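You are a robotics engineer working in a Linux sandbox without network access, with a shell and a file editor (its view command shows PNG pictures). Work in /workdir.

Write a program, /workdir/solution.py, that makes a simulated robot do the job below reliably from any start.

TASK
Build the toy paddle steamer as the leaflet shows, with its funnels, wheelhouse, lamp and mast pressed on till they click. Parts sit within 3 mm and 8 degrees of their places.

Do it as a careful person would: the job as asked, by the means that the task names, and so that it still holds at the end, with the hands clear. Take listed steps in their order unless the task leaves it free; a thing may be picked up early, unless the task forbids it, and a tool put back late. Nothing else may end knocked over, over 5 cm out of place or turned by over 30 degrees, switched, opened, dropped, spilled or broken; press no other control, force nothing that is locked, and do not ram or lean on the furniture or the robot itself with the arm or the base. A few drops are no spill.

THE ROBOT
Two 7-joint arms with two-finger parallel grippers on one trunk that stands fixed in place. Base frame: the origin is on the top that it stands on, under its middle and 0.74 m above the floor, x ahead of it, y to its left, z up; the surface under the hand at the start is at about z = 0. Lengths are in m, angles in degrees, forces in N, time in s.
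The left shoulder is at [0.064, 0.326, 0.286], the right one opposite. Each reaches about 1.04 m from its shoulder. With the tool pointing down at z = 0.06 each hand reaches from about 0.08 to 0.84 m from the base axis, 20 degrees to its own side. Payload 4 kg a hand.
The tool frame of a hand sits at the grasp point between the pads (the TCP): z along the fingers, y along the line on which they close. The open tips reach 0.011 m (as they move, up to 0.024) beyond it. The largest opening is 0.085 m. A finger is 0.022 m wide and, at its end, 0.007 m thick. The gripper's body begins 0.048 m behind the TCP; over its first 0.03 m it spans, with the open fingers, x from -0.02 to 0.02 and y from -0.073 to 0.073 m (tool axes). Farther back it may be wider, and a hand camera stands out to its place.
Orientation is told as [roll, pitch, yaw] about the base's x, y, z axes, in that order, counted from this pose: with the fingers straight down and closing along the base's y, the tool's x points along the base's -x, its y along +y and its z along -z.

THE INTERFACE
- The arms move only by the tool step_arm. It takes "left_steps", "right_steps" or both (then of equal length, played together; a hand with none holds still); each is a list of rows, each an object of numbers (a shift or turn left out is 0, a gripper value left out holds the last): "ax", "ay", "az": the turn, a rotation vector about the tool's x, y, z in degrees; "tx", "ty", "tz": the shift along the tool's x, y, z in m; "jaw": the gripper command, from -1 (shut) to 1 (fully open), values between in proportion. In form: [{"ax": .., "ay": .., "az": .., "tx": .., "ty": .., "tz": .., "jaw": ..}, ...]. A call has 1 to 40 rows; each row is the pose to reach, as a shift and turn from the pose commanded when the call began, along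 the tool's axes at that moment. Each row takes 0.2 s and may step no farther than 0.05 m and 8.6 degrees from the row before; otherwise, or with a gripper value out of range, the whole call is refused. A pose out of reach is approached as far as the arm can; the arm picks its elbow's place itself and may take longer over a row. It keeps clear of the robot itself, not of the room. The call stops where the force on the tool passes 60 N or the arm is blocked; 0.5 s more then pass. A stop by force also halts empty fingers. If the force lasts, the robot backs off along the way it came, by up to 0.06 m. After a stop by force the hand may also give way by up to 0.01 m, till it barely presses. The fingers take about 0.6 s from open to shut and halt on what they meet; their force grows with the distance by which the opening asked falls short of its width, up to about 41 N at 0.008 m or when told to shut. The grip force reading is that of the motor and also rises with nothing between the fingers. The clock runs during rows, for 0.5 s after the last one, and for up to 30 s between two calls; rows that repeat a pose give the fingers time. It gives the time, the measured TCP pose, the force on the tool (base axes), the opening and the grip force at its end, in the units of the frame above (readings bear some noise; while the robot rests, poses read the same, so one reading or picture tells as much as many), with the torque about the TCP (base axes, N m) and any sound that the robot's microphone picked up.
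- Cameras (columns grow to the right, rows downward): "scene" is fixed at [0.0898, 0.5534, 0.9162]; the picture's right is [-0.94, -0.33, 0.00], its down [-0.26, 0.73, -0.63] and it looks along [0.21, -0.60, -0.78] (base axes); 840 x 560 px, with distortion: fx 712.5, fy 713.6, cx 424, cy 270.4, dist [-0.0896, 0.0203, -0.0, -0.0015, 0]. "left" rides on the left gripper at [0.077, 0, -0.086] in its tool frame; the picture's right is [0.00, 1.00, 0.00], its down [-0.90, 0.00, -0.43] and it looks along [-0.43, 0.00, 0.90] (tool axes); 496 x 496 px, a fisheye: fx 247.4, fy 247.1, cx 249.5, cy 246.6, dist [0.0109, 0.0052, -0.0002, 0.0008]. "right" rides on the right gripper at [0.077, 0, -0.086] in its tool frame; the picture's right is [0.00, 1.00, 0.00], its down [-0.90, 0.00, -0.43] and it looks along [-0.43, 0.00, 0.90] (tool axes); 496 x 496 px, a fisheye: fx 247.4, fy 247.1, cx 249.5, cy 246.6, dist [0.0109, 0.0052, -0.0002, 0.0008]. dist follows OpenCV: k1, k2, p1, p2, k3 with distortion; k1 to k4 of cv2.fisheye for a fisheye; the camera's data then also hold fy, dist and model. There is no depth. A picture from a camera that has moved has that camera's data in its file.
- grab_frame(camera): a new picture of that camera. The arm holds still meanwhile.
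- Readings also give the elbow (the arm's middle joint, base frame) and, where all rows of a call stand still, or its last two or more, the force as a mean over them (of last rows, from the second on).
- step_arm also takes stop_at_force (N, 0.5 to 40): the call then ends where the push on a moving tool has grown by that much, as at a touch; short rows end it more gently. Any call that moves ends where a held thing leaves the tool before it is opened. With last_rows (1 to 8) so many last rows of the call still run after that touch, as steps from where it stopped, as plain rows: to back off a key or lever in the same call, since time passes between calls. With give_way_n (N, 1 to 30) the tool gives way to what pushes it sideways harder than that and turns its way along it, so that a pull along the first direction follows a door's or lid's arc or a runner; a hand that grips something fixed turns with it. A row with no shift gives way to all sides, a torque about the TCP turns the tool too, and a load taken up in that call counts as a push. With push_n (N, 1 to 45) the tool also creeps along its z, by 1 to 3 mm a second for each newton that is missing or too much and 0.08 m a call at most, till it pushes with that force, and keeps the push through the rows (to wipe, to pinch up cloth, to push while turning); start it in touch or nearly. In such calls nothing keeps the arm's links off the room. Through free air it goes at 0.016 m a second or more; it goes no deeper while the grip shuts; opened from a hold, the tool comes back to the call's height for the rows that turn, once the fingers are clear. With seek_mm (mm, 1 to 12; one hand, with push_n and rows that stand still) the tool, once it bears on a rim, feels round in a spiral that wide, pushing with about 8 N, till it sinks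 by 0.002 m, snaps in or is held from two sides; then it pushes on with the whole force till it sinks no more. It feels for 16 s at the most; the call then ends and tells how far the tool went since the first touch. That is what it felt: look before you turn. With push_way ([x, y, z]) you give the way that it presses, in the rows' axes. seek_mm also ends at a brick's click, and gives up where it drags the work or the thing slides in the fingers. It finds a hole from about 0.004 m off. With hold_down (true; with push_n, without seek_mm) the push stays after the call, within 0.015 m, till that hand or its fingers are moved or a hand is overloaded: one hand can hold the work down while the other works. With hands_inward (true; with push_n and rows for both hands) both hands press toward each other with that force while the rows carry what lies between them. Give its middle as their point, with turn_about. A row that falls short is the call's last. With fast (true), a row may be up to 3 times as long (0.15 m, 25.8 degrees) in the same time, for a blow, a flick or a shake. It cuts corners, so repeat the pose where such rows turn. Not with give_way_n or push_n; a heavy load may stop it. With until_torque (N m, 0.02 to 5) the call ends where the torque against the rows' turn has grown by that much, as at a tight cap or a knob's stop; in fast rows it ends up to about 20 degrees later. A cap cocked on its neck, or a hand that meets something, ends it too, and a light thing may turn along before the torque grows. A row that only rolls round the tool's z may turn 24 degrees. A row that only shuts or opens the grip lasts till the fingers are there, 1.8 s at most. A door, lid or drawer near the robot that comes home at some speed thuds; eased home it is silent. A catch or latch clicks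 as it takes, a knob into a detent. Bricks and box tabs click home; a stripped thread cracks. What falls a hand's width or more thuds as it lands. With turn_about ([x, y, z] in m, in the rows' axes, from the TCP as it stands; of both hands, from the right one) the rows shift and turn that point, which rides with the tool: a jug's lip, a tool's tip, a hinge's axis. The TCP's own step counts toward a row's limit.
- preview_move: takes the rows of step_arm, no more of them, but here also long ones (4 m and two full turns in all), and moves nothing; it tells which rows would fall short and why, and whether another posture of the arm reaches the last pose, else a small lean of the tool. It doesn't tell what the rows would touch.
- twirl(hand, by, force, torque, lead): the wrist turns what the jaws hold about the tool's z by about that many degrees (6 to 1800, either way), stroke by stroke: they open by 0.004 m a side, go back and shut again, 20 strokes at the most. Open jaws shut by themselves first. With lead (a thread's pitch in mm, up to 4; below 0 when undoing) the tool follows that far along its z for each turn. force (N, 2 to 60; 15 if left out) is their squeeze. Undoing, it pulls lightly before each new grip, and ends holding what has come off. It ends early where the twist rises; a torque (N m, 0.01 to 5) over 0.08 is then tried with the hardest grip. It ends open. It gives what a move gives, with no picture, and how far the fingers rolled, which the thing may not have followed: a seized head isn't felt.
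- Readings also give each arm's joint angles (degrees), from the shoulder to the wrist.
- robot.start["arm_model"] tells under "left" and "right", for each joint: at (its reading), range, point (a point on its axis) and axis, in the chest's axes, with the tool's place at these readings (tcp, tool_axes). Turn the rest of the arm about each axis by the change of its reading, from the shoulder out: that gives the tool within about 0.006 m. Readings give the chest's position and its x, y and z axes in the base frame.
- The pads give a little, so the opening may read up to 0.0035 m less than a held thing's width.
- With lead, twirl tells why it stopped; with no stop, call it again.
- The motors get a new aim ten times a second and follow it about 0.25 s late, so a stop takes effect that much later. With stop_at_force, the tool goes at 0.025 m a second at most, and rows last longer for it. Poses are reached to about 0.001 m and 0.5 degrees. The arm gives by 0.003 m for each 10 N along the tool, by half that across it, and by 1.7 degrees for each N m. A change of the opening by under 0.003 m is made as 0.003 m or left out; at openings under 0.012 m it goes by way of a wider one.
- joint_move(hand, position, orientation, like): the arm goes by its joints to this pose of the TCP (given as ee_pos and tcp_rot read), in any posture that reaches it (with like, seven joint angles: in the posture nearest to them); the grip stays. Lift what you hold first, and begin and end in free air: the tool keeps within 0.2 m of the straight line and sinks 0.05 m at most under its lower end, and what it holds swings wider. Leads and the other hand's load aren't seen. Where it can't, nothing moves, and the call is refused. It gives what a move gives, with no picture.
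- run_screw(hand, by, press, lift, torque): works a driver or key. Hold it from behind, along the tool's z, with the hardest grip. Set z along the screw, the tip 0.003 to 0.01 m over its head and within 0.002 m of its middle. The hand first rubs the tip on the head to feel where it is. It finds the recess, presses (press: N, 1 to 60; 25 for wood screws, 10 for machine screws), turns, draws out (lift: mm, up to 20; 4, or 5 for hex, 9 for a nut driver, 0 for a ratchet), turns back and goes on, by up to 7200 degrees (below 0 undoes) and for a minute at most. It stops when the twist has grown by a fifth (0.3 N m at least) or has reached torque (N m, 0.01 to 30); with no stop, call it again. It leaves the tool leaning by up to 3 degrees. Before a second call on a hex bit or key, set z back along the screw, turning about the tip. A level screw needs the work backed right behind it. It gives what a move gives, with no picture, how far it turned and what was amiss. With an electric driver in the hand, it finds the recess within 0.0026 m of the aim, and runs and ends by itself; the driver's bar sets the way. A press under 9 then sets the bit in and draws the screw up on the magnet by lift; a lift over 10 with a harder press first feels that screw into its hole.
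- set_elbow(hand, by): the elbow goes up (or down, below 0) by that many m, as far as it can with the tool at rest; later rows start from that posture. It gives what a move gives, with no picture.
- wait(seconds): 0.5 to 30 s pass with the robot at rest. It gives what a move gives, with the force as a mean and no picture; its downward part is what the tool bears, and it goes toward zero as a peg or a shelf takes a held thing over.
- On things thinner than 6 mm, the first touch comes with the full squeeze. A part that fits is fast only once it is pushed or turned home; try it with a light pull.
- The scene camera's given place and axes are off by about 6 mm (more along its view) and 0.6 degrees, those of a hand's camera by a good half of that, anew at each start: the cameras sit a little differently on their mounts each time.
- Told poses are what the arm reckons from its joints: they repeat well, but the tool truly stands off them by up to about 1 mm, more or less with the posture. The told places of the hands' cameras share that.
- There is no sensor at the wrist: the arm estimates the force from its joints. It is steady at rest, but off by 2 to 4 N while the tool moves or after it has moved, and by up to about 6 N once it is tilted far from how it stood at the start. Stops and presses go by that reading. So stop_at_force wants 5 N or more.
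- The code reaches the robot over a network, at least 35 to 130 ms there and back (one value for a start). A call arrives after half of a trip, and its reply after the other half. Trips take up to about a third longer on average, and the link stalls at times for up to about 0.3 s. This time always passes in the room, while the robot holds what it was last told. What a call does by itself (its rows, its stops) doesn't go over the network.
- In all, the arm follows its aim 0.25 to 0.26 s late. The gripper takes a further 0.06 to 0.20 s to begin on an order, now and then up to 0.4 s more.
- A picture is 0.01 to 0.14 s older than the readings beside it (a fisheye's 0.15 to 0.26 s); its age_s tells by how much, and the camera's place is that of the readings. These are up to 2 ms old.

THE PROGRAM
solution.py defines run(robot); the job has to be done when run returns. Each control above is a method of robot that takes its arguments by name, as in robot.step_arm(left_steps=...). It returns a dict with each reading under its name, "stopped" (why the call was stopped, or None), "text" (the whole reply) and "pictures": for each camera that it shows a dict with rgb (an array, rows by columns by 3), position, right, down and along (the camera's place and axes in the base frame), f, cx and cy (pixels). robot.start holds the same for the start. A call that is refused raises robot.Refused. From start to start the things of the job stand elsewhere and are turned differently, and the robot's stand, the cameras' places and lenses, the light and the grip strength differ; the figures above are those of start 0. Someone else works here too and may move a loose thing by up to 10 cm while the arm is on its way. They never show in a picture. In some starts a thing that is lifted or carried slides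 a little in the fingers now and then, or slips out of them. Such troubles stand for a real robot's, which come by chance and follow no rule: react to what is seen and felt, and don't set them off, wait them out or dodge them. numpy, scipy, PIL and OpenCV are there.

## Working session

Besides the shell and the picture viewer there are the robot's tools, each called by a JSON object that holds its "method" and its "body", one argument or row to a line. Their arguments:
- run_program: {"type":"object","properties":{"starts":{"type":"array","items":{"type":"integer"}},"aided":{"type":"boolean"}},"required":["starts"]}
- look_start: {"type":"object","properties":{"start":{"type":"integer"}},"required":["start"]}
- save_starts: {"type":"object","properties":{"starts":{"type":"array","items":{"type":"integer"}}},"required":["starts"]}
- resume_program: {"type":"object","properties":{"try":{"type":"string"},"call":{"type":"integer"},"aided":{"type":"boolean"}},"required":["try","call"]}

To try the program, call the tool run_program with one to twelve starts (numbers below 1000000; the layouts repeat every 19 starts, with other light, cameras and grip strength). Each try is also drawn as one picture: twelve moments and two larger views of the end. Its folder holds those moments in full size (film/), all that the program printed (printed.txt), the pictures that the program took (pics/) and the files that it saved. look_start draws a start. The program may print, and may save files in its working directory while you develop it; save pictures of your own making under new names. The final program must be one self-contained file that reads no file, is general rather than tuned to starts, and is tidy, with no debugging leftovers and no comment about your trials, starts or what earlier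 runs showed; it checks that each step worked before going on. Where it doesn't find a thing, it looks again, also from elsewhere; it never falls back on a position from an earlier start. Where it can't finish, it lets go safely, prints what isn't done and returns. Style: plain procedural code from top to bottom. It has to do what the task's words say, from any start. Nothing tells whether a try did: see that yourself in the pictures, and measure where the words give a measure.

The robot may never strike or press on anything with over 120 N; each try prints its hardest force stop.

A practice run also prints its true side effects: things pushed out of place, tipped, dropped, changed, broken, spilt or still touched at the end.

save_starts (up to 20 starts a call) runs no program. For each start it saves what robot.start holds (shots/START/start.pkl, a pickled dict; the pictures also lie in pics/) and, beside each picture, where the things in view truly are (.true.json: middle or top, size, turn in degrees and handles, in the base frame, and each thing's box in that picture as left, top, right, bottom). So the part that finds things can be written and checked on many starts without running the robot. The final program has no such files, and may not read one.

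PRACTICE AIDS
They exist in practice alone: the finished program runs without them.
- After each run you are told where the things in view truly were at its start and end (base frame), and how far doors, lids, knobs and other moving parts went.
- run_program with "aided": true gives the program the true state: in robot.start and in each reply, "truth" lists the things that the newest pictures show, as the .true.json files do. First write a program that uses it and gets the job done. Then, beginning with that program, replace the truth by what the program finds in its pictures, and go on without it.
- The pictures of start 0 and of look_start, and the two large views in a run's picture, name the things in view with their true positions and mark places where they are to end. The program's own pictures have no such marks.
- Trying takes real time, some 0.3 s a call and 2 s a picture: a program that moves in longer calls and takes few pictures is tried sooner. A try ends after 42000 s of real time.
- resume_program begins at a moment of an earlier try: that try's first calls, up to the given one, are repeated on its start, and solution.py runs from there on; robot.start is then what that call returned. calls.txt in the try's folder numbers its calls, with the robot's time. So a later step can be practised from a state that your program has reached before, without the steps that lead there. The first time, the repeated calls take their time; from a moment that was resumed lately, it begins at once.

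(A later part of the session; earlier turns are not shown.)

```bash
cd /workdir && cat src/85_tracking*
```

```text
# ---------------------------------------------------------------- the boat

# The leaflet's steps: the part, the step whose part carries it (0 is the hull), its place on that part (x and z),
# how far it goes down over its peg (all in mm), and whether it clicks.
STACK = HULL_TOP + DECK + SALOON + UPPER
STEPS = (("hull", None, 0, 0, 0, False),
         ("axle", 0, 0, 32.3, 10, False),
         ("main deck", 0, 0, HULL_TOP, 60, False),
         ("saloon", 0, 0, HULL_TOP + DECK, 50, False),
         ("upper deck", 0, 0, STACK - UPPER, 24, False),
         ("funnel", 0, -POST, STACK, 16, True),
         ("funnel", 0, POST, STACK, 16, True),
         ("funnel top", 5, 0, 36, 9, False),
         ("funnel top", 6, 0, 36, 9, False),
         ("wheelhouse", 4, 56, UPPER, 7, True),
         ("roof", 9, 0.4, 26, 18, False),
         ("lifeboat", 4, -56, UPPER, 9, False),
         ("lamp", 9, 0, 35, 9, True),
         ("orange ring", 2, -92, DECK, 22, False),
         ("white ring", 2, -92, DECK + 8.7, 13, False),
         ("barrel", 2, 98, DECK, 10, False),
         ("mast", 2, 131, DECK, 12, True),
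         ("flag", 16, 0, 59.5, 23, False))


def place_of(cell, step):
    _, carrier, x, z, _, _ = STEPS[step]
    pose = cell["boat"][carrier]["pose"] @ shift(x * MM, 0, z * MM)
    if STEPS[carrier][0] in ROUND:
        pose[:3, :3] = cell["boat"][0]["pose"][:3, :3]
    return pose


def goals_of(cell, step):
    return [place_of(cell, step) @ same for same in symmetries(STEPS[step][0])]


def in_place(cell, thing, step, proud=0.0):
    """Whether all of a part is close to its place, or at most so much higher."""
    place, corners = nearest_twin(thing["kind"], place_of(cell, step), thing["pose"]), shape_of(thing["kind"])["corners"]
    place = shift(np.clip(thing["pose"][2, 3] - place[2, 3], 0, proud) * Z) @ place
    return (length(apply(place, corners) - apply(thing["pose"], corners)).max() < 2.8 * MM
            and gap(place, thing["pose"])[1] < 7)


def rides_on(step, carrier):
    return step == carrier or (step > 0 and rides_on(STEPS[step][1], carrier))


def boat_freedoms(cell):
    """The whole boat may have slid on the board, and each part, with all that it carries, has a little play."""
    boat, freedoms = cell["boat"], []
    for step, thing in sorted(boat.items()):
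        riders = [boat[other] for other in boat if rides_on(other, step)]
        if step:
            thing["pose"] = frame(*thing["pose"][:3, :3].T, place_of(cell, step)[:3, 3])
        slide, spin = (0.3, 0.7) if step else (3, 1.5)
        freedoms.append(freedom(riders, thing["pose"], (slide, slide, 0), (0, 0, spin)))
    return freedoms


def track_boat(cell, views):
    """Fit the boat to pictures. If its edges don't match, it has been pushed: try from where its top deck shows."""
    parts, top = list(cell["boat"].values()), cell["boat"][max({0, 2, 4} & set(cell["boat"]))]
    began, top_pose = [thing["pose"] for thing in parts], top["pose"]

    def match(pose):
        for thing, was in zip(parts, began):
            thing["pose"] = pose @ inverse(top_pose) @ was
        fit(cell, views, boat_freedoms(cell), (8, 5, 3, 2))
        return sum(thing["matched"] for thing in parts) / (sum(thing["shown"] for thing in parts) + 60)

    unmoved = match(top_pose)
    if unmoved < 0.5:
        level = dict(without(cell, *parts), relief=np.full(MAP_SIZE, top_pose[2, 3]))
        poses = [rest(level, top["kind"], guess)
                 for guess in guesses(level, views, top["kind"], around(top_pose[:3, 3], 0.28))
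                 if gap(guess, top_pose)[1] < 60]
        best = max(poses + [top_pose @ shift(x * MM, 0, 0) for x in (-24, -16, -8, 8, 16, 24)], key=match)
        if match(best) < max(0.45, unmoved + 0.1):
            match(top_pose)


def in_the_way(cell, step):
    """The other loose parts that lie where a step's part has to go."""
    kind = STEPS[step][0]
    points = cloud_of([{"kind": kind, "pose": place_of(cell, step)}])
    return [thing for thing in loose_parts(cell) if thing["kind"] != kind
            and (height_map([thing], 4 * MM)[map_cells(points)] > points[:, 2] - 2 * MM).any()]


def add_to_boat(cell, thing, step):
    place = place_of(cell, step)
    skew = rotation_between(place, nearest_twin(thing["kind"], thing["pose"], place))[2]
    thing.update(pose=place @ turn(Z, np.degrees(skew)), views=[])
    cell["boat"][step] = thing


# ---------------------------------------------------------------- keeping track of the parts

SURVEY = ((0.54, 0.34, 0.26, 30, 0), (0.36, 0.3, 0.22, 30, 0), (0.25, 0.22, 0.2, 0, -15))
OVER_BOARD = ((0.33, 0.05, 0.19, 0, 0), (0.32, 0.08, 0.19, 90, 10), (0.33, 0.05, 0.19, 180, 0))
EASIEST_FIRST = ("main deck", "saloon", "upper deck", "axle", "funnel", "lifeboat", "orange ring", "wheelhouse",
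                 "white ring", "roof", "lamp", "flag", "barrel", "funnel top", "mast")


def convincing(thing):
    return thing["score"] > (0.4 if thing["kind"] in ("hull", "mast") else 0.5)


def loose_parts(cell, kinds=EASIEST_FIRST):
    return [thing for thing in cell["things"]
            if thing["kind"] in kinds and "hand" not in thing and not among(thing, cell["boat"].values())]


def without(cell, *things):
    return dict(cell, things=[other for other in cell["things"] if not among(other, things)])


def forget(cell, thing):
    cell.update(without(cell, thing))


def around(point, radius):
    return np.array([point[:2] - radius, point[:2] + radius])


def look_over_table(cell, aside):
    """Pictures of the whole table, taken from the survey's stops or some way aside from them."""
    views = []
    for hand, stop in product(HANDS, SURVEY + OVER_BOARD):
        travel(cell, hand, shift(aside) @ tool_at(hand, *stop), OPEN)
        views.append(look(cell, hand))
        cell["lenses"][hand] = dict(views[-1], rgb=None), inverse(pose_of(cell, hand)) @ views[-1]["told"]
    return views


def find_missing(cell, views):
    """Search for each part whose place is not known: on the board and the table, then on top of the other things."""
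    for kind in EASIEST_FIRST:
        for _ in range(sum(row[0] == kind for row in STEPS) - sum(thing["kind"] == kind for thing in cell["things"])):
            found = [search(cell, views, kind)]
            if found[0]["score"] < 0.8:
                parts = [thing for thing in cell["things"] if "halo" not in thing]
                found.append(search(dict(cell, relief=height_map(parts, 0)), views, kind))
                found += [try_pose(cell, views, kind, place_of(cell, step)) for step, row in enumerate(STEPS)
                          if row[0] == kind and row[1] in cell["boat"] and step not in cell["boat"]]
            thing = max(found, key=SCORE)
            if convincing(thing):
                cell["things"].append(thing)


def survey(cell, aside):
    """Look over the table, calibrate the cameras on the three big parts, and find the rest. False without a hull."""
    for hand in HANDS:
        straighten(cell, hand, tool_at(hand, *SURVEY[0]))
    views = look_over_table(cell, aside)
    central = views[3:6] + views[9:]
    balance_colours(cell, views[1:6] + views[7:])
    cell["board"] = find_board(cell, views)
    big = [search(cell, central, "hull")]
    if not convincing(big[0]):
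        return False
    cell["slack"] = 0.45
    fit(cell, views, [resting_freedom(cell, big[0], 5)], (16, 12, 8, 5, 3, 2), calibrate=True)
    cell["things"].append(big[0])
    cell["boat"][0] = big[0]
    for kind in EASIEST_FIRST[:2]:
        big += filter(convincing, [search(cell, central, kind)])
    fit(cell, views, [resting_freedom(cell, thing, 5) for thing in big], calibrate=True)
    cell["things"] += big[1:]
    cell["board"] = find_board(cell, views)
    for view in views:
        view["maps"].clear()
    cell["things"].append(find_leaflet(cell, views))
    find_missing(cell, views)
    return True


def survey_again(cell, aside):
    """Check on the boat and on every loose part, and search for those that are missing or have moved."""
    views = look_over_table(cell, aside)
    track_boat(cell, views)
    for thing in loose_parts(cell):
        found = try_pose(without(cell, thing), views, thing["kind"], thing["pose"])
        if found["score"] > 0.8:
            thing.update(found)
        else:
            forget(cell, thing)
    find_missing(cell, views)


def look_closely(cell, thing, view):
    """Correct a loose part's pose from a close picture. Forget the part if it is not there or anywhere near."""
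    kind, others, radius = thing["kind"], without(cell, thing), shape_of(thing["kind"])["radius"]
    views = [view] + thing["views"][:3]
    found = max(try_pose(others, views, kind, thing["pose"]),
                search(others, views, kind, around(centre_of(thing), radius + 20 * MM)), key=SCORE)
    fit(others, [view], [freedom([found], shift(centre_of(found)), (3, 3, 0), (0, 0, 3))], (6, 3, 2))
    there, found["score"] = presence(others, [view], found) > 0.4, resemblance(others, [view], found)
    if not there or found["score"] < 0.85:
        moved = search(others, [view], kind, around(centre_of(thing), radius + 0.13))
        if convincing(moved) and moved["score"] > found["score"] + 0.15 * there:
            there, found = True, moved
    if there:
        thing.update(found)
    else:
        forget(cell, thing)
    return there


def check_neighbours(cell, thing, view):
    """Someone may have moved the parts that lay round this one."""
    for other in loose_parts(without(cell, thing)):
        points = apply(other["pose"], shape_of(other["kind"])["skin"][::10])
        if (length(centre_of(other) - centre_of(thing)) < 0.16
                and in_sight(view, camera_of(cell, view), points, without(cell, other)["things"]).mean() > 0.7):
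            found = try_pose(without(cell, other), [view], other["kind"], other["pose"])
            if presence(without(cell, other), [view], found) < 0.25:
                moved = search(without(cell, other), [view], other["kind"], around(centre_of(other), 0.16))
                if convincing(moved):
                    other.update(moved)
```

```bash
cd /workdir && python dev/ev.py '017_start11[4-7]' | head -120; cat dev/ev.py; cat dev/mk.py
```

```text
== 017_start114 layout 0 1223s/2861
  [3 saloon] 94 held False 0.19 h[-4.8, 73.1] slid [ 7.2 -1.9 0.5] [ 1.9 -1.6 1.7]
  [3 saloon] 94 !set_down saloon
  [3 saloon] 101 !survey_again
  [3 saloon] 137 !forget mast
  [3 saloon] 137 found 19s mast 0.69 [ 455 -281 50] 0
  [5 funnel] 213 press silent F [-1. 6. 12.] w23.9 el285
  [5 funnel] 215 press silent F [-2. 4. 4.] w23.9 el284
  [6 funnel] 241 press silent F [-1. -2. 13.] w23.7 el141
  [6 funnel] 243 press silent F [-0. -1. 5.] w23.7 el140
  [9 wheelhouse] 315 down stopped: (right hand): the force on the tool changed by as much as was aske
  [9 wheelhouse] 318 press silent F [-0. 1. 9.] w34.0 el223
  [9 wheelhouse] 320 press silent F [0. 1. 2.] w34.0 el220
  [12 lamp] 382 !set_down lamp
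  [12 lamp] 409 down stopped: (right hand): the force on the tool changed by as much as was aske
  [12 lamp] 412 press silent F [ 1. 2. 10.] w15.5 el242
  [12 lamp] 414 press silent F [1. 4. 3.] w15.5 el240
  [13 orange ring] 436 down stopped: (left hand): the force on the tool changed by as much as was asked
  [16 mast] 503 press silent F [-0. 0. 11.] w9.7 el22
  [16 mast] 505 press silent F [1. 1. 4.] w9.7 el22
  [16 mast] 516 aside [130.8 -0.5] yaws [-92.5, -92.8, -93.3]
  [17 flag] 541 aside [130.6 -0.7] yaws [-92.6, -93.1, -93.1]
  [17 flag] 553 The steamer is built.
== 017_start115 layout 1 1440s/3205
  [4 upper deck] 113 travel stopped: (right hand): the held thing left the tool; the commanded pose is 
  [4 upper deck] 115 !forget upper deck
  [4 upper deck] 115 !survey_again
  [4 upper deck] 150 !forget flag
  [4 upper deck] 150 !forget funnel top
  [4 upper deck] 150 !forget mast
  [4 upper deck] 150 found 62s upper deck 1.16 [ 212 -365 17] 0; flag 0.75 [ 495 -338 19] 3; funnel top 0.67 [352 347 11] 37; mast 0.75 [ 455 -280 50] 0
  [4 upper deck] 167 down stopped: (right hand): the force on the tool changed by as much as was aske
  [5 funnel] 189 down stopped: (left hand): the force on the tool changed by as much as was asked
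  [5 funnel] 193 press silent F [4. 0. 6.] w24.0 el317
  [6 funnel] 212 held True 0.93 h[0.1, 0.1] slid [ 0. -0.5 3.1] [0.2 1. 0. ]
  [6 funnel] 219 press silent F [-2. -1. 10.] w23.1 el29
  [6 funnel] 221 press silent F [-1. 0. 4.] w23.1 el29
  [7 funnel top] 238 travel stopped: (left hand): the held thing left the tool; the commanded pose is n
  [7 funnel top] 240 !forget funnel top
  [8 funnel top] 257 !survey_again
  [8 funnel top] 298 !forget flag
  [8 funnel top] 298 !forget mast
  [8 funnel top] 298 found 54s flag 0.77 [ 496 -337 19] 0; funnel top 0.71 [388 239 15] 0; mast 0.75 [ 455 -280 50] 0
  [9 wheelhouse] 337 held True 1.32 h[0.1, 0.9] slid [-0.5 -0.1 4.7] [ 0.2 1.6 -0.4]
  [9 wheelhouse] 349 press silent F [-2. 1. 14.] w34.1 el67
  [9 wheelhouse] 351 press silent F [-1. 0. 6.] w34.1 el68
  [11 lifeboat] 392 held True 1.04 h[-1.2, 0.1] slid [ 0.7 1.3 -0.1] [-1.3 0.8 -6.2]
  [12 lamp] 415 !set_down lamp
  [12 lamp] 436 down stopped: (right hand): the force on the tool changed by as much as was aske
  [12 lamp] 439 press silent F [-2. -3. 9.] w16.1 el147
  ...
  [17 flag] 645 aside [130.8 -0.7] yaws [-89.0, -89.6, -89.1]
  [17 flag] 657 The steamer is built.
== 017_start116 layout 2 1104s/2610
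  [1 axle] 51 held True 0.89 h[-0.2, -0.2] slid [ 0.3 -1.3 3.7] [ 0.3 -0. -0.1]
  [5 funnel] 146 press silent F [ 1. -1. 9.] w23.6 el7
  [5 funnel] 148 press silent F [-0. -1. 2.] w23.2 el6
  [6 funnel] 172 down stopped: (right hand): the force on the tool changed by as much as was aske
  [6 funnel] 175 press silent F [ 0. 2. 11.] w23.6 el182
  [6 funnel] 177 press silent F [0. 2. 4.] w23.6 el181
  [7 funnel top] 197 held True 0.98 h[-0.1, -0.0] slid [0.3 0.1 0.2] [-0.3 6.9 -0.2]
  [9 wheelhouse] 253 press silent F [ 3. -0. 8.] w34.0 el268
  [12 lamp] 306 travel left hand SHORT: "row 3 (row 3: the arm would meet the robots body; short b
  [12 lamp] 306 !start_afresh
  [12 lamp] 326 down stopped: (right hand): the force on the tool changed by as much as was aske
  [12 lamp] 329 press silent F [0. 1. 7.] w16.1 el282
  [15 barrel] 408 seen barrel True False 0.72 off [-2.3 -1.3 -1.9] [ 0.4 -0.5 -0. ]
  [15 barrel] 413 !forget barrel
  [15 barrel] 413 close 415 False 0.72 [ 303.4 -102.6 67.4] moved [0. 0. 0.] [ 0. -0. -0.]
  [15 barrel] 413 !survey_again
  [15 barrel] 452 !forget mast
  [15 barrel] 452 found 35s barrel 1.18 [ 305 -100 69] 2; mast 0.70 [ 405 -280 50] 0
  [16 mast] 472 press silent F [ 0. -3. 4.] w10.0 el20
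  [16 mast] 478 aside [130.6 0.6] yaws [-89.9, -89.7, -89.0]
  [17 flag] 515 aside [130.6 0.6] yaws [-89.6, -89.4, -90.3]
  [17 flag] 527 The steamer is built.
== 017_start117 layout 3 1538s/3216
  [5 funnel] 140 down stopped: (right hand): the force on the tool changed by as much as was aske
  [5 funnel] 144 press silent F [ 0. -4. 11.] w23.5 el67
  [5 funnel] 146 press silent F [ 1. -3. 4.] w23.5 el67
  [6 funnel] 169 down stopped: (left hand): the force on the tool changed by as much as was asked
  [6 funnel] 172 press silent F [ 3. 2. 10.] w23.5 el54
  [6 funnel] 174 press silent F [4. 2. 3.] w23.5 el53
  [9 wheelhouse] 232 !set_down wheelhouse
  [9 wheelhouse] 253 press silent F [ 1. -12. 29.] w34.0 el25
  [9 wheelhouse] 256 press silent F [ 2. -8. 16.] w34.0 el27
  [9 wheelhouse] 258 press silent F [ 2. -6. 4.] w34.0 el26
  [12 lamp] 324 held True 1.02 h[1.4, -3.3] slid [-2.6 0.2 3.6] [-0. -0.5 -0.1]
  [12 lamp] 334 down stopped: (left hand): the force on the tool changed by as much as was asked
  [12 lamp] 334 short 10.8
  [12 lamp] 345 down stopped: (left hand): the force on the tool changed by as much as was asked
  [12 lamp] 345 short 10.2
  [12 lamp] 350 travel left hand SHORT: row 22 (row 22: the arm would meet the other arm; short by
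  [12 lamp] 350 !start_afresh
  [12 lamp] 355 travel left hand SHORT: row 37 (row 37: the arm would meet the other arm; short by
  [12 lamp] 355 !start_afresh
  [12 lamp] 360 travel left hand SHORT: row 36 (row 36: the arm would meet the other arm; short by
  [12 lamp] 360 !start_afresh
  [12 lamp] 365 travel left hand SHORT: row 36 (row 36: the arm would meet the other arm; short by
  [12 lamp] 365 !start_afresh
  [12 lamp] 370 travel stopped: (left hand): the held thing left the tool; the commanded pose is n
  [12 lamp] 372 !forget lamp
  [12 lamp] 372 !survey_again
  ...
  [17 flag] 680 aside [130.8 -0.6] yaws [-89.0, -89.0, -89.5]
  [17 flag] 692 The steamer is built.
# ev.py <run glob> : the unusual events of runs
import sys,glob,re
num=lambda s:[float(x) for x in re.findall(r'-?\d+\.?\d*',s)]
for d in sorted(sum((glob.glob('/workdir/runs/'+a) for a in sys.argv[1:]),[]),key=lambda d:int(d.split('start')[-1])):
    L=open(d+'/printed.txt').read().split('\n');step='';call='';out=[];s=int(d.split('start')[-1])
    for l in L:
        e=None;l=re.sub(r' +',' ',l);l=re.sub(r"'stops so far': '[^']*',? ?",'',l).replace(' {}','').replace('out of reach, approached as far as the arm can','SHORT')
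        if l.startswith('STEP'): step=' '.join(l.split(' call')[0].split()[1:]);continue
        m=re.match(r' (\d+) (\d+)s/(\d+) (\w) (\w+)',l)
        if m:
            call=m[1];T=m[2]+'s/'+m[3]
            if '{' in l and not (m[5]=='press' and l.endswith("{'heard': 'snap'}")) and not (m[5] in('lower_onto_peg','set_down') and 'force on the tool changed' in l and 'heard' not in l):
                e=m[5]+' '+re.sub(r"[{}']|stopped in row \d+ ?(of \d+)?:?",'',l[l.index('{'):])[:75]
            elif m[5]=='press' and 'snap' not in l: e='press silent '+l[l.index('F'):]
        elif l.startswith(' !'): e=l.strip()
        elif l.startswith(' plan'): e=None
        elif l.startswith(' close'):
            v=num(l[l.index('moved'):])
            if 'False' in l or max(map(abs,v[:3]))>3.5 or max(map(abs,v[3:]))>8: e=l.strip()
        elif l.startswith(' held'):
            v=num(l[l.index('slid'):]);h=num(l[l.index('hull'):])
            if 'False' in l or max(map(abs,v[:3]))>3 or max(map(abs,v[3:6]))>5 or max(map(abs,h[:2]))>2.5 or num(l)[0]<.45: e=l.strip()[:l.index('hull')]+str(h[:2])+l[l.index('slid')-1:].split(' off')[0]
        elif l.startswith(' short'): e=l.strip() if num(l)[0]>3.5 else None
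        elif l.startswith(' seen'): e=re.sub('hull.*off','off',l.strip()) if 'False' in l or num(l)[0]<.5 else None
        elif l.startswith(' found'): e=l.strip()[:150] if step else None
        elif l.strip(): e=l.strip()[:170]
        if e: out.append(f'  [{step}] {call} {e}')
    print('==',d.split('/')[-1],'layout',s%19,T);print('\n'.join(out[:26]+(['  ...']+out[-2:] if len(out)>28 else out[26:])))
# mk.py [until] [run call] : dev build ; mk.py final : clean build
import sys,glob,base64
a=sys.argv[1:];s=''.join(open(f).read() for f in sorted(glob.glob('/workdir/src/*.py'))).rstrip()+'\n'
if a!=['final']:
    s+=open('/workdir/dev/wrap.py').read()+f"UNTIL={a[0] if a else 99}\n"
    s+=f"CALL={a[2]};STATE={base64.b64encode(open(f'/workdir/runs/{a[1]}/cell{a[2]}.pkl','rb').read())!r}\n" if len(a)>1 else "CALL=0;STATE=None\n"
compile(s,'s','exec');open('/workdir/solution.py','w').write(s)
```

```bash
cd /workdir && cat src/30_parts.py; cat dev/wrap.py
```

```text
# ---------------------------------------------------------------- the kit
# Each part's frame has its origin under its socket, z up and x toward the bow.

POST = 22
HULL_TOP, DECK, SALOON, UPPER = 40.3, 10.0, 26.0, 8.0
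BOARD, BOARD_PEGS = (150, 360, 9), ((100, -260), (100, -315))
HULL_LINE = [(-117.1, 8), (-115, 19.7), (-108.8, 29), (-100, 33.8), (-80, 36.7), (-50, 37.2), (-4.8, 37.6),
             (4.8, 37.6), (40, 37.3), (70, 36.5), (95, 34.4), (120, 28.3), (140, 19.1), (154.1, 9.6), (160.2, 2)]


def hull_shape():
    layers = ((HULL_TOP, 1, 1), (8.6, 0.92, 0.934), (0, 0.85, 0.76))
    solids = [solid([(x if abs(x) < 10 else x * long, y * wide, z) for z, long, wide in layers
                     for x, y in mirrored(HULL_LINE) if x * side > 0], "red") for side in (-1, 1)]
    solids.append(slab(mirrored([(-5, 36), (5, 36)]), 8, 31, "red"))
    solids += [peg(9.7, HULL_TOP, 100, "red", x) for x in (-POST, POST)]
    return model(solids, [], 2.5, edges_from=HULL_TOP - 1)


def axle_shape():
    def drum(diameter, ends, paint, sides):
        return solid(np.vstack([circle(diameter, y, 0, sides) for y in ends])[:, [0, 2, 1]], paint)
    wheels = [drum(51, (41.8 * side, 60.1 * side), "yellow", 28) for side in (1, -1)]
    rims = [dict(wheel, edges=wheel["edges"][np.ptp(wheel["edges"][:, :2, 1], axis=1) < MM]) for wheel in wheels]
    return model(rims + [drum(4, (-42, 42), "steel", 12)], [], 2,
                 bulk=[drum(55.5, (y - 3, y + 3), "yellow", 40) for y in (-55, -47, 47, 55)])


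def post_holes(height, paint):
    return bore(11.1, height, paint, -POST) + bore(11.1, height, paint, POST)


def peg(diameter, low, high, paint, x=0.0, y=0.0):
    return turned([(diameter, low), (diameter, high - 3), (diameter - 2, high)], paint, x, y)


def deck_shape():
    stern = [(x, y) for x, y in rounded(-110.3, 0, 29, 12) if x < -50]
    plate = slab(stern + mirrored([(90, 29), (125.4, 21), (149, 6)]), 0, DECK, "tan")
    pegs = [peg(9.7, DECK, 32, "tan", -92), peg(7.8, DECK, 20, "tan", 98), peg(7.8, DECK, 22, "tan", 131)]
    return model([plate] + pegs, post_holes(DECK, "tan"), 2)


def saloon_shape():
    return model([slab(rounded(-60, 60, 23, 8), 0, SALOON, "white")], post_holes(SALOON, "white"), 2)


def upper_deck_shape():
    return model([slab(rounded(-76, 76, 27, 12), 0, UPPER, "blue"), peg(8, UPPER, 17, "blue", -56),
                  slab(mirrored([(50.3, 5.7), (61.7, 5.7)]), UPPER, 15, "blue")],
                 post_holes(UPPER, "blue"), 1.5)


def funnel_shape():
    return model([turned([(24, 0), (24, 36)], "yellow"), turned([(15, 36), (15, 42.5), (13.3, 44.7)], "yellow")],
                 bore(11, 36, "yellow")[:1], 1.5)


def ring_shape(profile, hole, paint):
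    return model([turned(profile, paint)], bore(hole, profile[-1][1], paint), 1.2)


def wheelhouse_shape():
    socket = mark([(-6.4, -6.4, 0), (6.4, -6.4, 0), (6.4, 6.4, 0), (-6.4, 6.4, 0)], -Z, "white")
    pane = ((-1, 13), (1, 13), (1, 22), (-1, 22))
    windows = [mark([(15 * side, 11 * u, z) for u, z in pane], side * X, "white") for side in (1, -1)]
    windows += [mark([(9 * u, 17 * side, z) for u, z in pane], side * Y, "white") for side in (1, -1)]
    return model([slab(rounded(-15, 15, 17, 4), 0, 26, "glazed"), peg(8, 26, 44, "glazed")],
                 [socket] + windows, 1.3)


def lifeboat_shape():
    thwarts = [mark([(x, side * y, 13) for x, y in ((-7, 8.8), (7, 8.8), (7, 13.2), (-7, 13.2))], Z, "orange")
               for side in (1, -1)]
    return model([slab(mirrored([(-11, 11), (11, 11), (-1.3, 24.8), (1.3, 24.8)]), 0, 13, "orange")],
                 bore(9, 13, "orange") + thwarts, 1.2)


def lamp_shape():
    return model([turned([(16, 0), (16, 13.5), (14.6, 16), (9, 19.5)], "green")], bore(9, 20, "green")[:1], 1)


def mast_shape():
    return model([turned([(16, 0), (16, 19.7), (10, 23.5)], "white"), turned([(10, 23), (10, 59.5)], "white"),
                  peg(6.3, 59.5, 82, "white")], bore(9, 20, "white")[:1], 1.5)


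def flag_shape():
    pennant = solid([(x, y, z) for x, z in ((-6, 1.3), (-6, 18.7), (-32, 10)) for y in (-0.9, 0.9)], "green")
    return model([turned([(13.8, 0), (13.8, 20)], "green"), pennant], bore(7.2, 20, "green"), 1)


@lru_cache(maxsize=None)
def shape_of(kind):
    buoy = [(23, 0), (26.6, 1.3), (27.8, 3.2), (27.8, 5.8), (26.6, 7.7), (23, 9)]
    rings = {"funnel top": ([(25.8, 0), (25.8, 12)], 16, "black"),
             "roof": ([(40, 0), (40, 9)], 9, "red"),
             "orange ring": (buoy, 12, "orange"), "white ring": (buoy, 12, "white"),
             "barrel": ([(17.2, 0), (20.7, 7.5), (20.7, 12.5), (17.2, 20)], 9, "brown")}
    if kind in rings:
        return ring_shape(*rings[kind])
    if kind == "board":
        return model([slab(mirrored([(-BOARD[0], BOARD[1]), BOARD[:2]]), 0, BOARD[2], "grey")], [], 4,
                     bulk=[peg(8, 14, 21, "tan", x, y) for x, y in BOARD_PEGS])
    if kind == "arm base":
        return model([turned([(94, 0), (94, 340)], "white")], [], 6)
    if kind == "trunk":
        return model([turned([(104, 0), (104, 90)], "grey"), slab(rounded(-150, 70, 50, 20), 85, 125, "black"),
                      turned([(40, 125), (40, 600)], "black")], [], 6)
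    if kind == "leaflet":
        return model([solid([(x, y, z) for x, z in ((0, 0), (142, 270), (178, 0)) for y in (-209, 209)],
                            "paper")], [], 8)
    return {"hull": hull_shape, "axle": axle_shape, "main deck": deck_shape, "saloon": saloon_shape,
            "upper deck": upper_deck_shape, "funnel": funnel_shape, "wheelhouse": wheelhouse_shape,
            "lifeboat": lifeboat_shape, "lamp": lamp_shape, "mast": mast_shape, "flag": flag_shape}[kind]()


ROUND = ("funnel", "funnel top", "roof", "lamp", "orange ring", "white ring", "barrel", "mast")
REVERSIBLE = ("funnel top", "roof", "orange ring", "white ring", "barrel")
TWO_ENDED = ("axle", "saloon", "lifeboat", "board")


@lru_cache(maxsize=None)
def symmetries(kind):
    """The moves, in its own frame, that leave a part looking the same."""
    spins = [turn(Z, a) for a in range(0, 360, 15 if kind in ROUND else 180 if kind in TWO_ENDED else 360)]
    if kind == "axle":
        return [spin @ turn(Y, a) for spin in spins for a in range(0, 360, 15)]
    flip = shift(2 * shape_of(kind)["middle"]) @ turn(X, 180)
    return spins + [spin @ flip for spin in spins if kind in REVERSIBLE]


def nearest_twin(kind, pose, like):
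    """Of the poses in which a part looks as it does in this one, that which is turned least from another."""
    pose = min((pose @ same for same in symmetries(kind)), key=lambda twin: gap(twin, like)[1])
    if kind in ROUND + ("axle",):
        axis = Y if kind == "axle" else Z
        pose = pose @ turn(axis, np.degrees(rotation_between(pose, like) @ pose[:3, :3] @ axis))
    return pose




# ======== development wrapper
import resource,time,pickle,base64,io,sys,traceback
np.set_printoptions(precision=1,suppress=True,linewidth=200)
T0=time.time()
def say(*a): print(*a,flush=True)
class Spy:
    def __init__(s,r,n=0): s.r=r;s.n=n;s.start=r.start;s.Refused=r.Refused;s.rec={}
    def __getattr__(s,name):
        def f(**k):
            try: out=getattr(s.r,name)(**k)
            except s.Refused as e:
                s.n+=1;s.rec[s.n]=(name,str(e));say('   ',s.n,name,'REFUSED',str(e)[:200]);raise
            s.n+=1;s.rec[s.n]=(name,dict(out,pictures={c:{a:b for a,b in p.items() if a!='rgb'} for c,p in out.get('pictures',{}).items()}))
            if name=='grab_frame' or (name=='wait' and not out.get('heard')): return out
            h=k.get('hand') or ('left' if 'left_steps' in k else 'right');rows=k.get(h+'_steps',[])
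            if name=='preview_move': say('   ',s.n,out['text'][:200]);return out
            P=tool_pose(out,h);fr=[x.name for x in traceback.extract_stack()[:-1] if x.name not in('move','<lambda>','w','command')][-1]
            extra={a:str(b)[:110] for a,b in out.items() if not a.startswith(('left_','right_','left joints','right joints','chest','text','clock','pictures','truth','stopped in','head pan','stops so far')) and b is not None}
            say('   ',s.n,f"{out['clock']:.0f}s/{time.time()-T0:.0f}",h[0],fr,len(rows),P[:3,3]*1e3,'F',np.round(out[h+'_wrist_force']),f"w{out[h+'_gripper_width']*1e3:.1f}",f"el{length(posture(h,P)[1]-out[h+'_elbow'])*1e3:.0f}",*([extra] if extra else []))
            return out
        return f
class Pk(pickle.Pickler):
    def persistent_id(s,o):
        if isinstance(o,Spy): return 'robot'
        if isinstance(o,dict) and 'rgb' in o and 'told' in o: return {k:v for k,v in o.items() if k not in('rgb','maps')}
def dump(o,f):
    with open(f,'wb') as g: Pk(g).dump(o)
def undump(data,robot,pics=None):
    class U(pickle.Unpickler):
        def persistent_load(s,p):
            if p=='robot': return robot
            im=cv2.imread(pics[p['call']]) if pics and p['call'] in pics else None
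            return dict(p,maps={},rgb=cv2.GaussianBlur(im[...,::-1].astype(np.float32),(0,0),0.6) if im is not None else None)
    cell=U(io.BytesIO(data)).load()
    for t in cell['things']:
        if 'views' in t: t['views']=[v for v in t['views'] if v['rgb'] is not None]
    return cell
def after(name,g,before=None):
    if name not in globals(): return
    f=globals()[name]
    def w(*a,**k):
        st=before(*a,**k) if before else time.process_time();out=f(*a,**k);g(st,out,*a,**k);return out
    globals()[name]=w
def rel(a,b): d=inverse(a)@b;return f"{d[:3,3]*1e3} {np.degrees(rotation_between(np.eye(4),d))}"
after('look',lambda st,out,cell,h:out.update(call=cell['robot'].n))
after('plan_move',lambda st,p,cell,t,*a,**k:say('  plan',t['kind'],p and (round(float(p['cost']),2),p['hand'],p['play'],round(angle(p['pick'][:3,2],-Z)),round(angle(p['place'][:3,2],-Z))),f'{time.process_time()-st:.1f}s'))
after('look_closely',lambda st,ok,cell,t,*a,**k:say('  close',cell['robot'].n,ok,round(t['score'],2),centre_of(t)*1e3,'moved',rel(st,nearest_twin(t['kind'],t['pose'],st))),lambda cell,t,*a,**k:t['pose'])
def _off(cell,t):
    n=cell.get('step',0)
    return 'off '+rel(nearest_twin(t['kind'],place_of(cell,n),t['pose']),t['pose']) if n and t['kind']==STEPS[n][0] else ''
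after('measure_in_hand',lambda st,ok,cell,t,*a,**k:say('  held',ok,round(t['score'],2),'hull',rel(st[0],cell['boat'][0]['pose']),'slid',rel(st[2],t['pose']@inverse(st[1])@st[2]),_off(cell,t)),lambda cell,t,*a,**k:(cell['boat'][0]['pose'],t['pose'],pose_of(cell,t['hand'])@shift(0,0,.018)))
after('inspect',lambda st,ok,cell,t,step,*a,**k:say('  seen',t['kind'],ok,in_place(cell,t,step),round(t['score'],2),'hull',rel(st,cell['boat'][0]['pose']),_off(dict(cell,step=step),t)),lambda cell,*a,**k:cell['boat'][0]['pose'])
after('lower_onto_peg',lambda st,out,*a,**k:say(f'  short {out:.1f}'))
for _n in ('forget','set_down','press_with_fingertips'): after(_n,lambda *a,**k:None,lambda cell,t,*a,_n=_n,**k:say('  !'+_n,t['kind']))
for _n in ('survey_again','start_afresh'): after(_n,lambda *a,**k:None,lambda *a,_n=_n,**k:say('  !'+_n))
after('find_missing',lambda st,out,cell,*a,**k:say('  found',f'{time.process_time()-st[1]:.0f}s','; '.join(f"{t['kind']} {t['score']:.2f} {np.round(centre_of(t)*1e3).astype(int)} {angle(t['pose'][:3,2],Z):.0f}" for t in cell['things'] if not among(t,st[0]))),lambda cell,*a,**k:(list(cell['things']),time.process_time()))
after('true_up',lambda st,out,cell,h,step:say('  aside',(inverse(cell['boat'][0]['pose'])@place_of(cell,step))[:2,3]*1e3,'yaws',[round(float(heading(cell['boat'][i]['pose'][:3,0])),1) for i in (0,2,4)]))
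def _step(cell,step,*a,**k):
    cell['step']=step;say('STEP',step,STEPS[step][0],'call',cell['robot'].n,'MB',resource.getrusage(0).ru_maxrss//1024)
    if not OFFLINE: dump(cell,f"cell{cell['robot'].n}.pkl");pickle.dump(cell['robot'].rec,open('rec.pkl','wb'))
    if step>=UNTIL: raise SystemExit
after('do_step',lambda *a,**k:None,_step)
_run,_survey=run,survey
def survey(cell,*a):
    if not STATE: return _survey(cell,*a)
    cell.update(undump(base64.b64decode(STATE),cell['robot'],PICS),reading=cell['reading'],aims=cell['aims'])
    exec(PATCH)
    return True
def run(robot):
    spy=Spy(robot,CALL)
    if not OFFLINE: pickle.dump({k:v for k,v in robot.start.items() if k!='pictures'},open('start.pkl','wb'))
    try: _run(spy)
    except SystemExit: pass
    finally:
        if not OFFLINE: pickle.dump(spy.rec,open('rec.pkl','wb'))
PATCH='';OFFLINE=False;PICS=None
```

```bash
cd /workdir && ls runs/017_start113 | grep -v cell; ls runs/017_start113/film; for s in 108 109 110 111 112 113 114 115 116 117; do echo == $s; awk '/^STEP 1 /,/^STEP 2 /' runs/017_start$s/printed.txt | grep -E "held|seen|lower_onto|down|short|let_go|set_fingers|rise" | tail -8 | cut -c1-200; done
```

```text
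calls.txt
film
film.png
pics
printed.txt
rec.pkl
solution.py
start.pkl
00_0s.png
01_33s.png
02_57s.png
03_140s.png
04_221s.png
05_278s.png
06_418s.png
07_522s.png
08_722s.png
09_992s.png
10_1100s.png
11_1261s.png
== 108
    57 144s/672 l rise 3 [451.7 232.2  99.1] F [ 0. -0. -0.] w18.0 el46
  held True 0.9 hull [ 0.1  0.2 -0. ] [ 0. -0. -0.] slid [-0.6  0.  -1.2] [0.9 1.9 0.1] off [ -1.1  -0.2 -23.6] [-0.9 -0.   0.1]
    65 165s/705 l down 9 [254.3  -4.8  82.6] F [-1. -1.  0.] w18.0 el16
    66 166s/707 l down 3 [254.1  -4.7  78.2] F [-3. -1.  5.] w18.0 el16
  short 0.9
    67 167s/710 l set_fingers 1 [254.   -4.5  76.6] F [-2. -1.  2.] w22.8 el16
    68 168s/714 l rise 4 [253.7  -4.1 126.9] F [-2. -1.  0.] w22.8 el17
  seen axle True True 0.97 hull [-0.1 -0.1 -0. ] [ 0. -0. -0.] off [-0.5  0.4 -0.8] [-0.3 -0.  -0. ]
== 109
    47 125s/592 l rise 3 [171.6 132.4  87.4] F [ 2.  0. -1.] w18.0 el22
  held True 0.84 hull [-0.1  0.   0. ] [-0.  0.  0.] slid [ 0.5  0.7 -0.8] [-0.4  1.4 -0.1] off [-16.8   1.   15.2] [0.  0.  0.4]
    55 147s/630 l down 9 [304.4  -4.7  83.4] F [-0.  1.  0.] w18.0 el7
    56 148s/633 l down 3 [303.9  -3.7  79. ] F [0. 2. 6.] w18.0 el7
  short 1.4
    57 150s/636 l set_fingers 1 [303.8  -3.5  78.9] F [0. 1. 1.] w22.7 el7
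    58 151s/638 l rise 4 [304.3  -3.5 127.9] F [0. 0. 0.] w22.7 el8
  seen axle True True 0.95 hull [-0.1 -0.4 -0. ] [ 0. -0. -0.] off [ 0.3 -0.2  1.1] [-0.4  0.  -0.3]
== 110
    46 115s/597 l rise 3 [245.3 198.7  92.3] F [2. 0. 3.] w18.2 el3
  held True 0.86 hull [-0.3 -0.2  0. ] [0. 0. 0.] slid [-0.5 -0.  -0. ] [-0.5  0.2 -0.3] off [-11.3  -0.6  19.3] [0.2 0.  0.1]
    54 137s/637 l down 9 [355.8  -4.8  85. ] F [0. 0. 3.] w18.2 el16
    55 138s/639 l down 3 [356.2  -5.2  79. ] F [-1. -0.  5.] w18.2 el16
  short 0.4
    56 139s/643 l set_fingers 1 [355.9  -5.4  77.8] F [-0. -0.  2.] w22.8 el14
    57 140s/646 l rise 4 [356.   -4.7 127.6] F [0. 0. 1.] w22.8 el11
  seen axle True True 0.95 hull [ 0.1  0.1 -0. ] [-0.   0.  -0.1] off [-0.9  0.7 -0.2] [0.5 0.  1. ]
== 111
    44 104s/658 l rise 3 [357.  202.5  99. ] F [ 1. -1.  2.] w18.1 el31
  held True 0.89 hull [-0.1  0.2 -0. ] [0. 0. 0.] slid [ 1.9  1.1 -0.7] [ 0.4  2.  -0.3] off [ 3.1 -1.1 23.5] [ 0.1 -0.   0.2]
    52 129s/696 l down 10 [254.3  -2.2  83.6] F [ 1. -1.  3.] w18.1 el72
    53 130s/699 l down 3 [254.8  -2.6  78.9] F [ 2. -1.  5.] w18.1 el72
  short 1.0
    54 131s/701 l set_fingers 1 [254.4  -1.9  77.4] F [ 1. -1.  4.] w22.8 el72
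    55 132s/702 l rise 4 [254.2  -2.  127.4] F [ 1.  1. -1.] w22.8 el72
  seen axle True True 1.02 hull [-0.   0.1  0. ] [ 0.  -0.  -0.1] off [ 0.1 -0.2  0.7] [ 0.5 -0.  -0.4]
== 112
    61 162s/734 l rise 3 [174.9 158.4  96. ] F [-3.  2.  0.] w17.9 el27
  held True 0.85 hull [-0.1 -0.2  0. ] [-0.  0. -0.] slid [-2.9  0.4  1.5] [ 1.8  3.  -0. ] off [-10.   -0.2  19.8] [-1.4  0.  -0.6]
    69 183s/768 l down 8 [253.9  -7.   86.8] F [-1.  0.  2.] w17.9 el17
    70 184s/771 l down 3 [254.3  -6.8  80.6] F [-2.  2.  5.] w17.9 el16
  short 0.4
    71 185s/774 l set_fingers 1 [254.4  -6.7  79.5] F [-2.  2.  0.] w22.8 el17
    72 187s/778 l rise 4 [254.5  -7.1 129.5] F [-2.  2.  1.] w22.8 el17
  seen axle True True 1.0 hull [ 0.  -0.2  0. ] [ 0. -0.  0.] off [-0.7 -0.3  0.3] [-0.4  0.  -0.3]
== 113
    45 113s/703 l rise 3 [212.1 196.2  88.4] F [ 2. -0. -0.] w18.0 el89
  held True 0.79 hull [-0.4 -0.1  0. ] [-0.  -0.  -0.1] slid [-1.7 -1.1 -0.6] [ 0.1 -0.6 -0.3] off [14.9  1.7 17.3] [0.4 0.  0.2]
    54 139s/744 l down 9 [253.   -6.   84.5] F [0. 1. 2.] w18.0 el6
    55 140s/747 l down 3 [253.2  -6.1  79.4] F [-0.  2.  5.] w18.0 el6
  short 0.7
    56 142s/752 l set_fingers 1 [253.2  -6.3  77.4] F [1. 0. 2.] w22.8 el6
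    57 143s/756 l rise 4 [253.1  -6.1 127. ] F [-0. -0. -0.] w22.8 el5
  seen axle True True 1.01 hull [ 0.   0.3 -0. ] [-0.  0.  0.] off [0.1 0.6 1.1] [ 0.3  0.  -0.2]
== 114
    44 103s/620 l rise 3 [322.5 212.8 100.1] F [-1. -0. -1.] w18.1 el42
  held True 0.84 hull [ 0.1  0.3 -0. ] [-0. -0. -0.] slid [ 2.2 -0.   0.9] [0.2 0.7 0.7] off [-2.9 -0.6 21.2] [ 0.3 -0.  -0.2]
    53 131s/668 l down 8 [305.1  -3.4  86.8] F [ 1. -1.  0.] w18.1 el78
    54 133s/671 l down 3 [305.5  -4.6  80.4] F [ 0. -2.  2.] w18.1 el77
  short -0.2
    55 134s/674 l set_fingers 1 [304.9  -3.9  79.9] F [ 0. -1. -1.] w22.8 el77
    56 135s/678 l rise 4 [305.3  -3.7 130.2] F [-1. -1. -1.] w22.8 el76
  seen axle True True 1.01 hull [ 0.  -0.1 -0. ] [-0. -0.  0.] off [-0.1  1.2  0.8] [ 0.4 -0.   0.4]
== 115
    46 114s/694 l rise 3 [340.6 211.   99.9] F [ 1. -0. -0.] w18.0 el78
  held True 0.79 hull [ 0.4 -0.1  0. ] [-0. -0.  0.] slid [ 0.9 -0.4  0.6] [ 0.9  2.1 -0.2] off [ 2.2  0.4 22.7] [ 0.8 -0.   0.5]
    55 141s/735 l down 9 [304.9  -2.2  84.4] F [ 0. -0.  0.] w18.0 el16
    56 143s/737 l down 3 [304.5  -2.2  79. ] F [0. 1. 4.] w18.0 el17
  short 0.1
    57 144s/739 l set_fingers 1 [304.6  -2.3  77.9] F [1. 0. 2.] w22.9 el17
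    58 145s/741 l rise 4 [303.9  -2.9 128.3] F [1. 0. 1.] w22.9 el18
  seen axle True True 0.92 hull [-0.1 -0.2  0. ] [ 0. -0.  0.] off [-0.8  0.6  0.6] [ 0.3 -0.  -0.1]
== 116
    46 116s/686 l rise 3 [240.7 188.7  97.7] F [ 1. -1. -0.] w18.0 el11
  held True 0.89 hull [-0.2 -0.2 -0. ] [-0. -0. -0.] slid [ 0.3 -1.3  3.7] [ 0.3 -0.  -0.1] off [-5.  -0.6 18.2] [-0.6 -0.  -0.1]
    54 138s/720 l down 7 [253.9  -5.8  87.9] F [ 0. -1.  1.] w18.0 el10
    55 139s/723 l down 3 [254.1  -6.1  82.3] F [-0. -1.  6.] w18.0 el9
  short 0.2
    56 140s/726 l set_fingers 1 [253.5  -5.4  81.3] F [ 1. -2.  2.] w22.8 el11
    57 141s/730 l rise 4 [253.7  -4.8 130.9] F [ 0. -2. -0.] w22.8 el11
  seen axle True True 1.0 hull [ 0.2 -0.1 -0. ] [-0. -0.  0.] off [ 0.  -0.5  0.7] [-0.2 -0.  -0.1]
== 117
    47 114s/606 l rise 3 [148.4 168.7  84.8] F [ 0.  0. -1.] w18.0 el9
  held True 0.76 hull [-0.  -0.3 -0. ] [ 0. -0. -0.] slid [ 0.1 -0.9  0.7] [ 0.6 -0.1  0.2] off [-15.3  -1.5  14.7] [-0.3 -0.  -0.7]
    54 132s/641 l down 8 [303.3  -4.3  84.3] F [ 1.  1. -1.] w18.0 el12
    55 133s/644 l down 3 [303.5  -3.4  79.7] F [-1. -0.  3.] w18.0 el11
  short 0.6
    56 134s/647 l set_fingers 1 [303.7  -3.7  78.3] F [ 0.  2. -3.] w22.8 el11
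    57 136s/652 l rise 4 [303.7  -3.4 127.9] F [ 1. -0. -2.] w22.8 el12
  seen axle True True 0.96 hull [ 0.1  0.1 -0. ] [-0. -0.  0.] off [-0.7 -0.3  0.4] [-0.1 -0.  -0. ]
```

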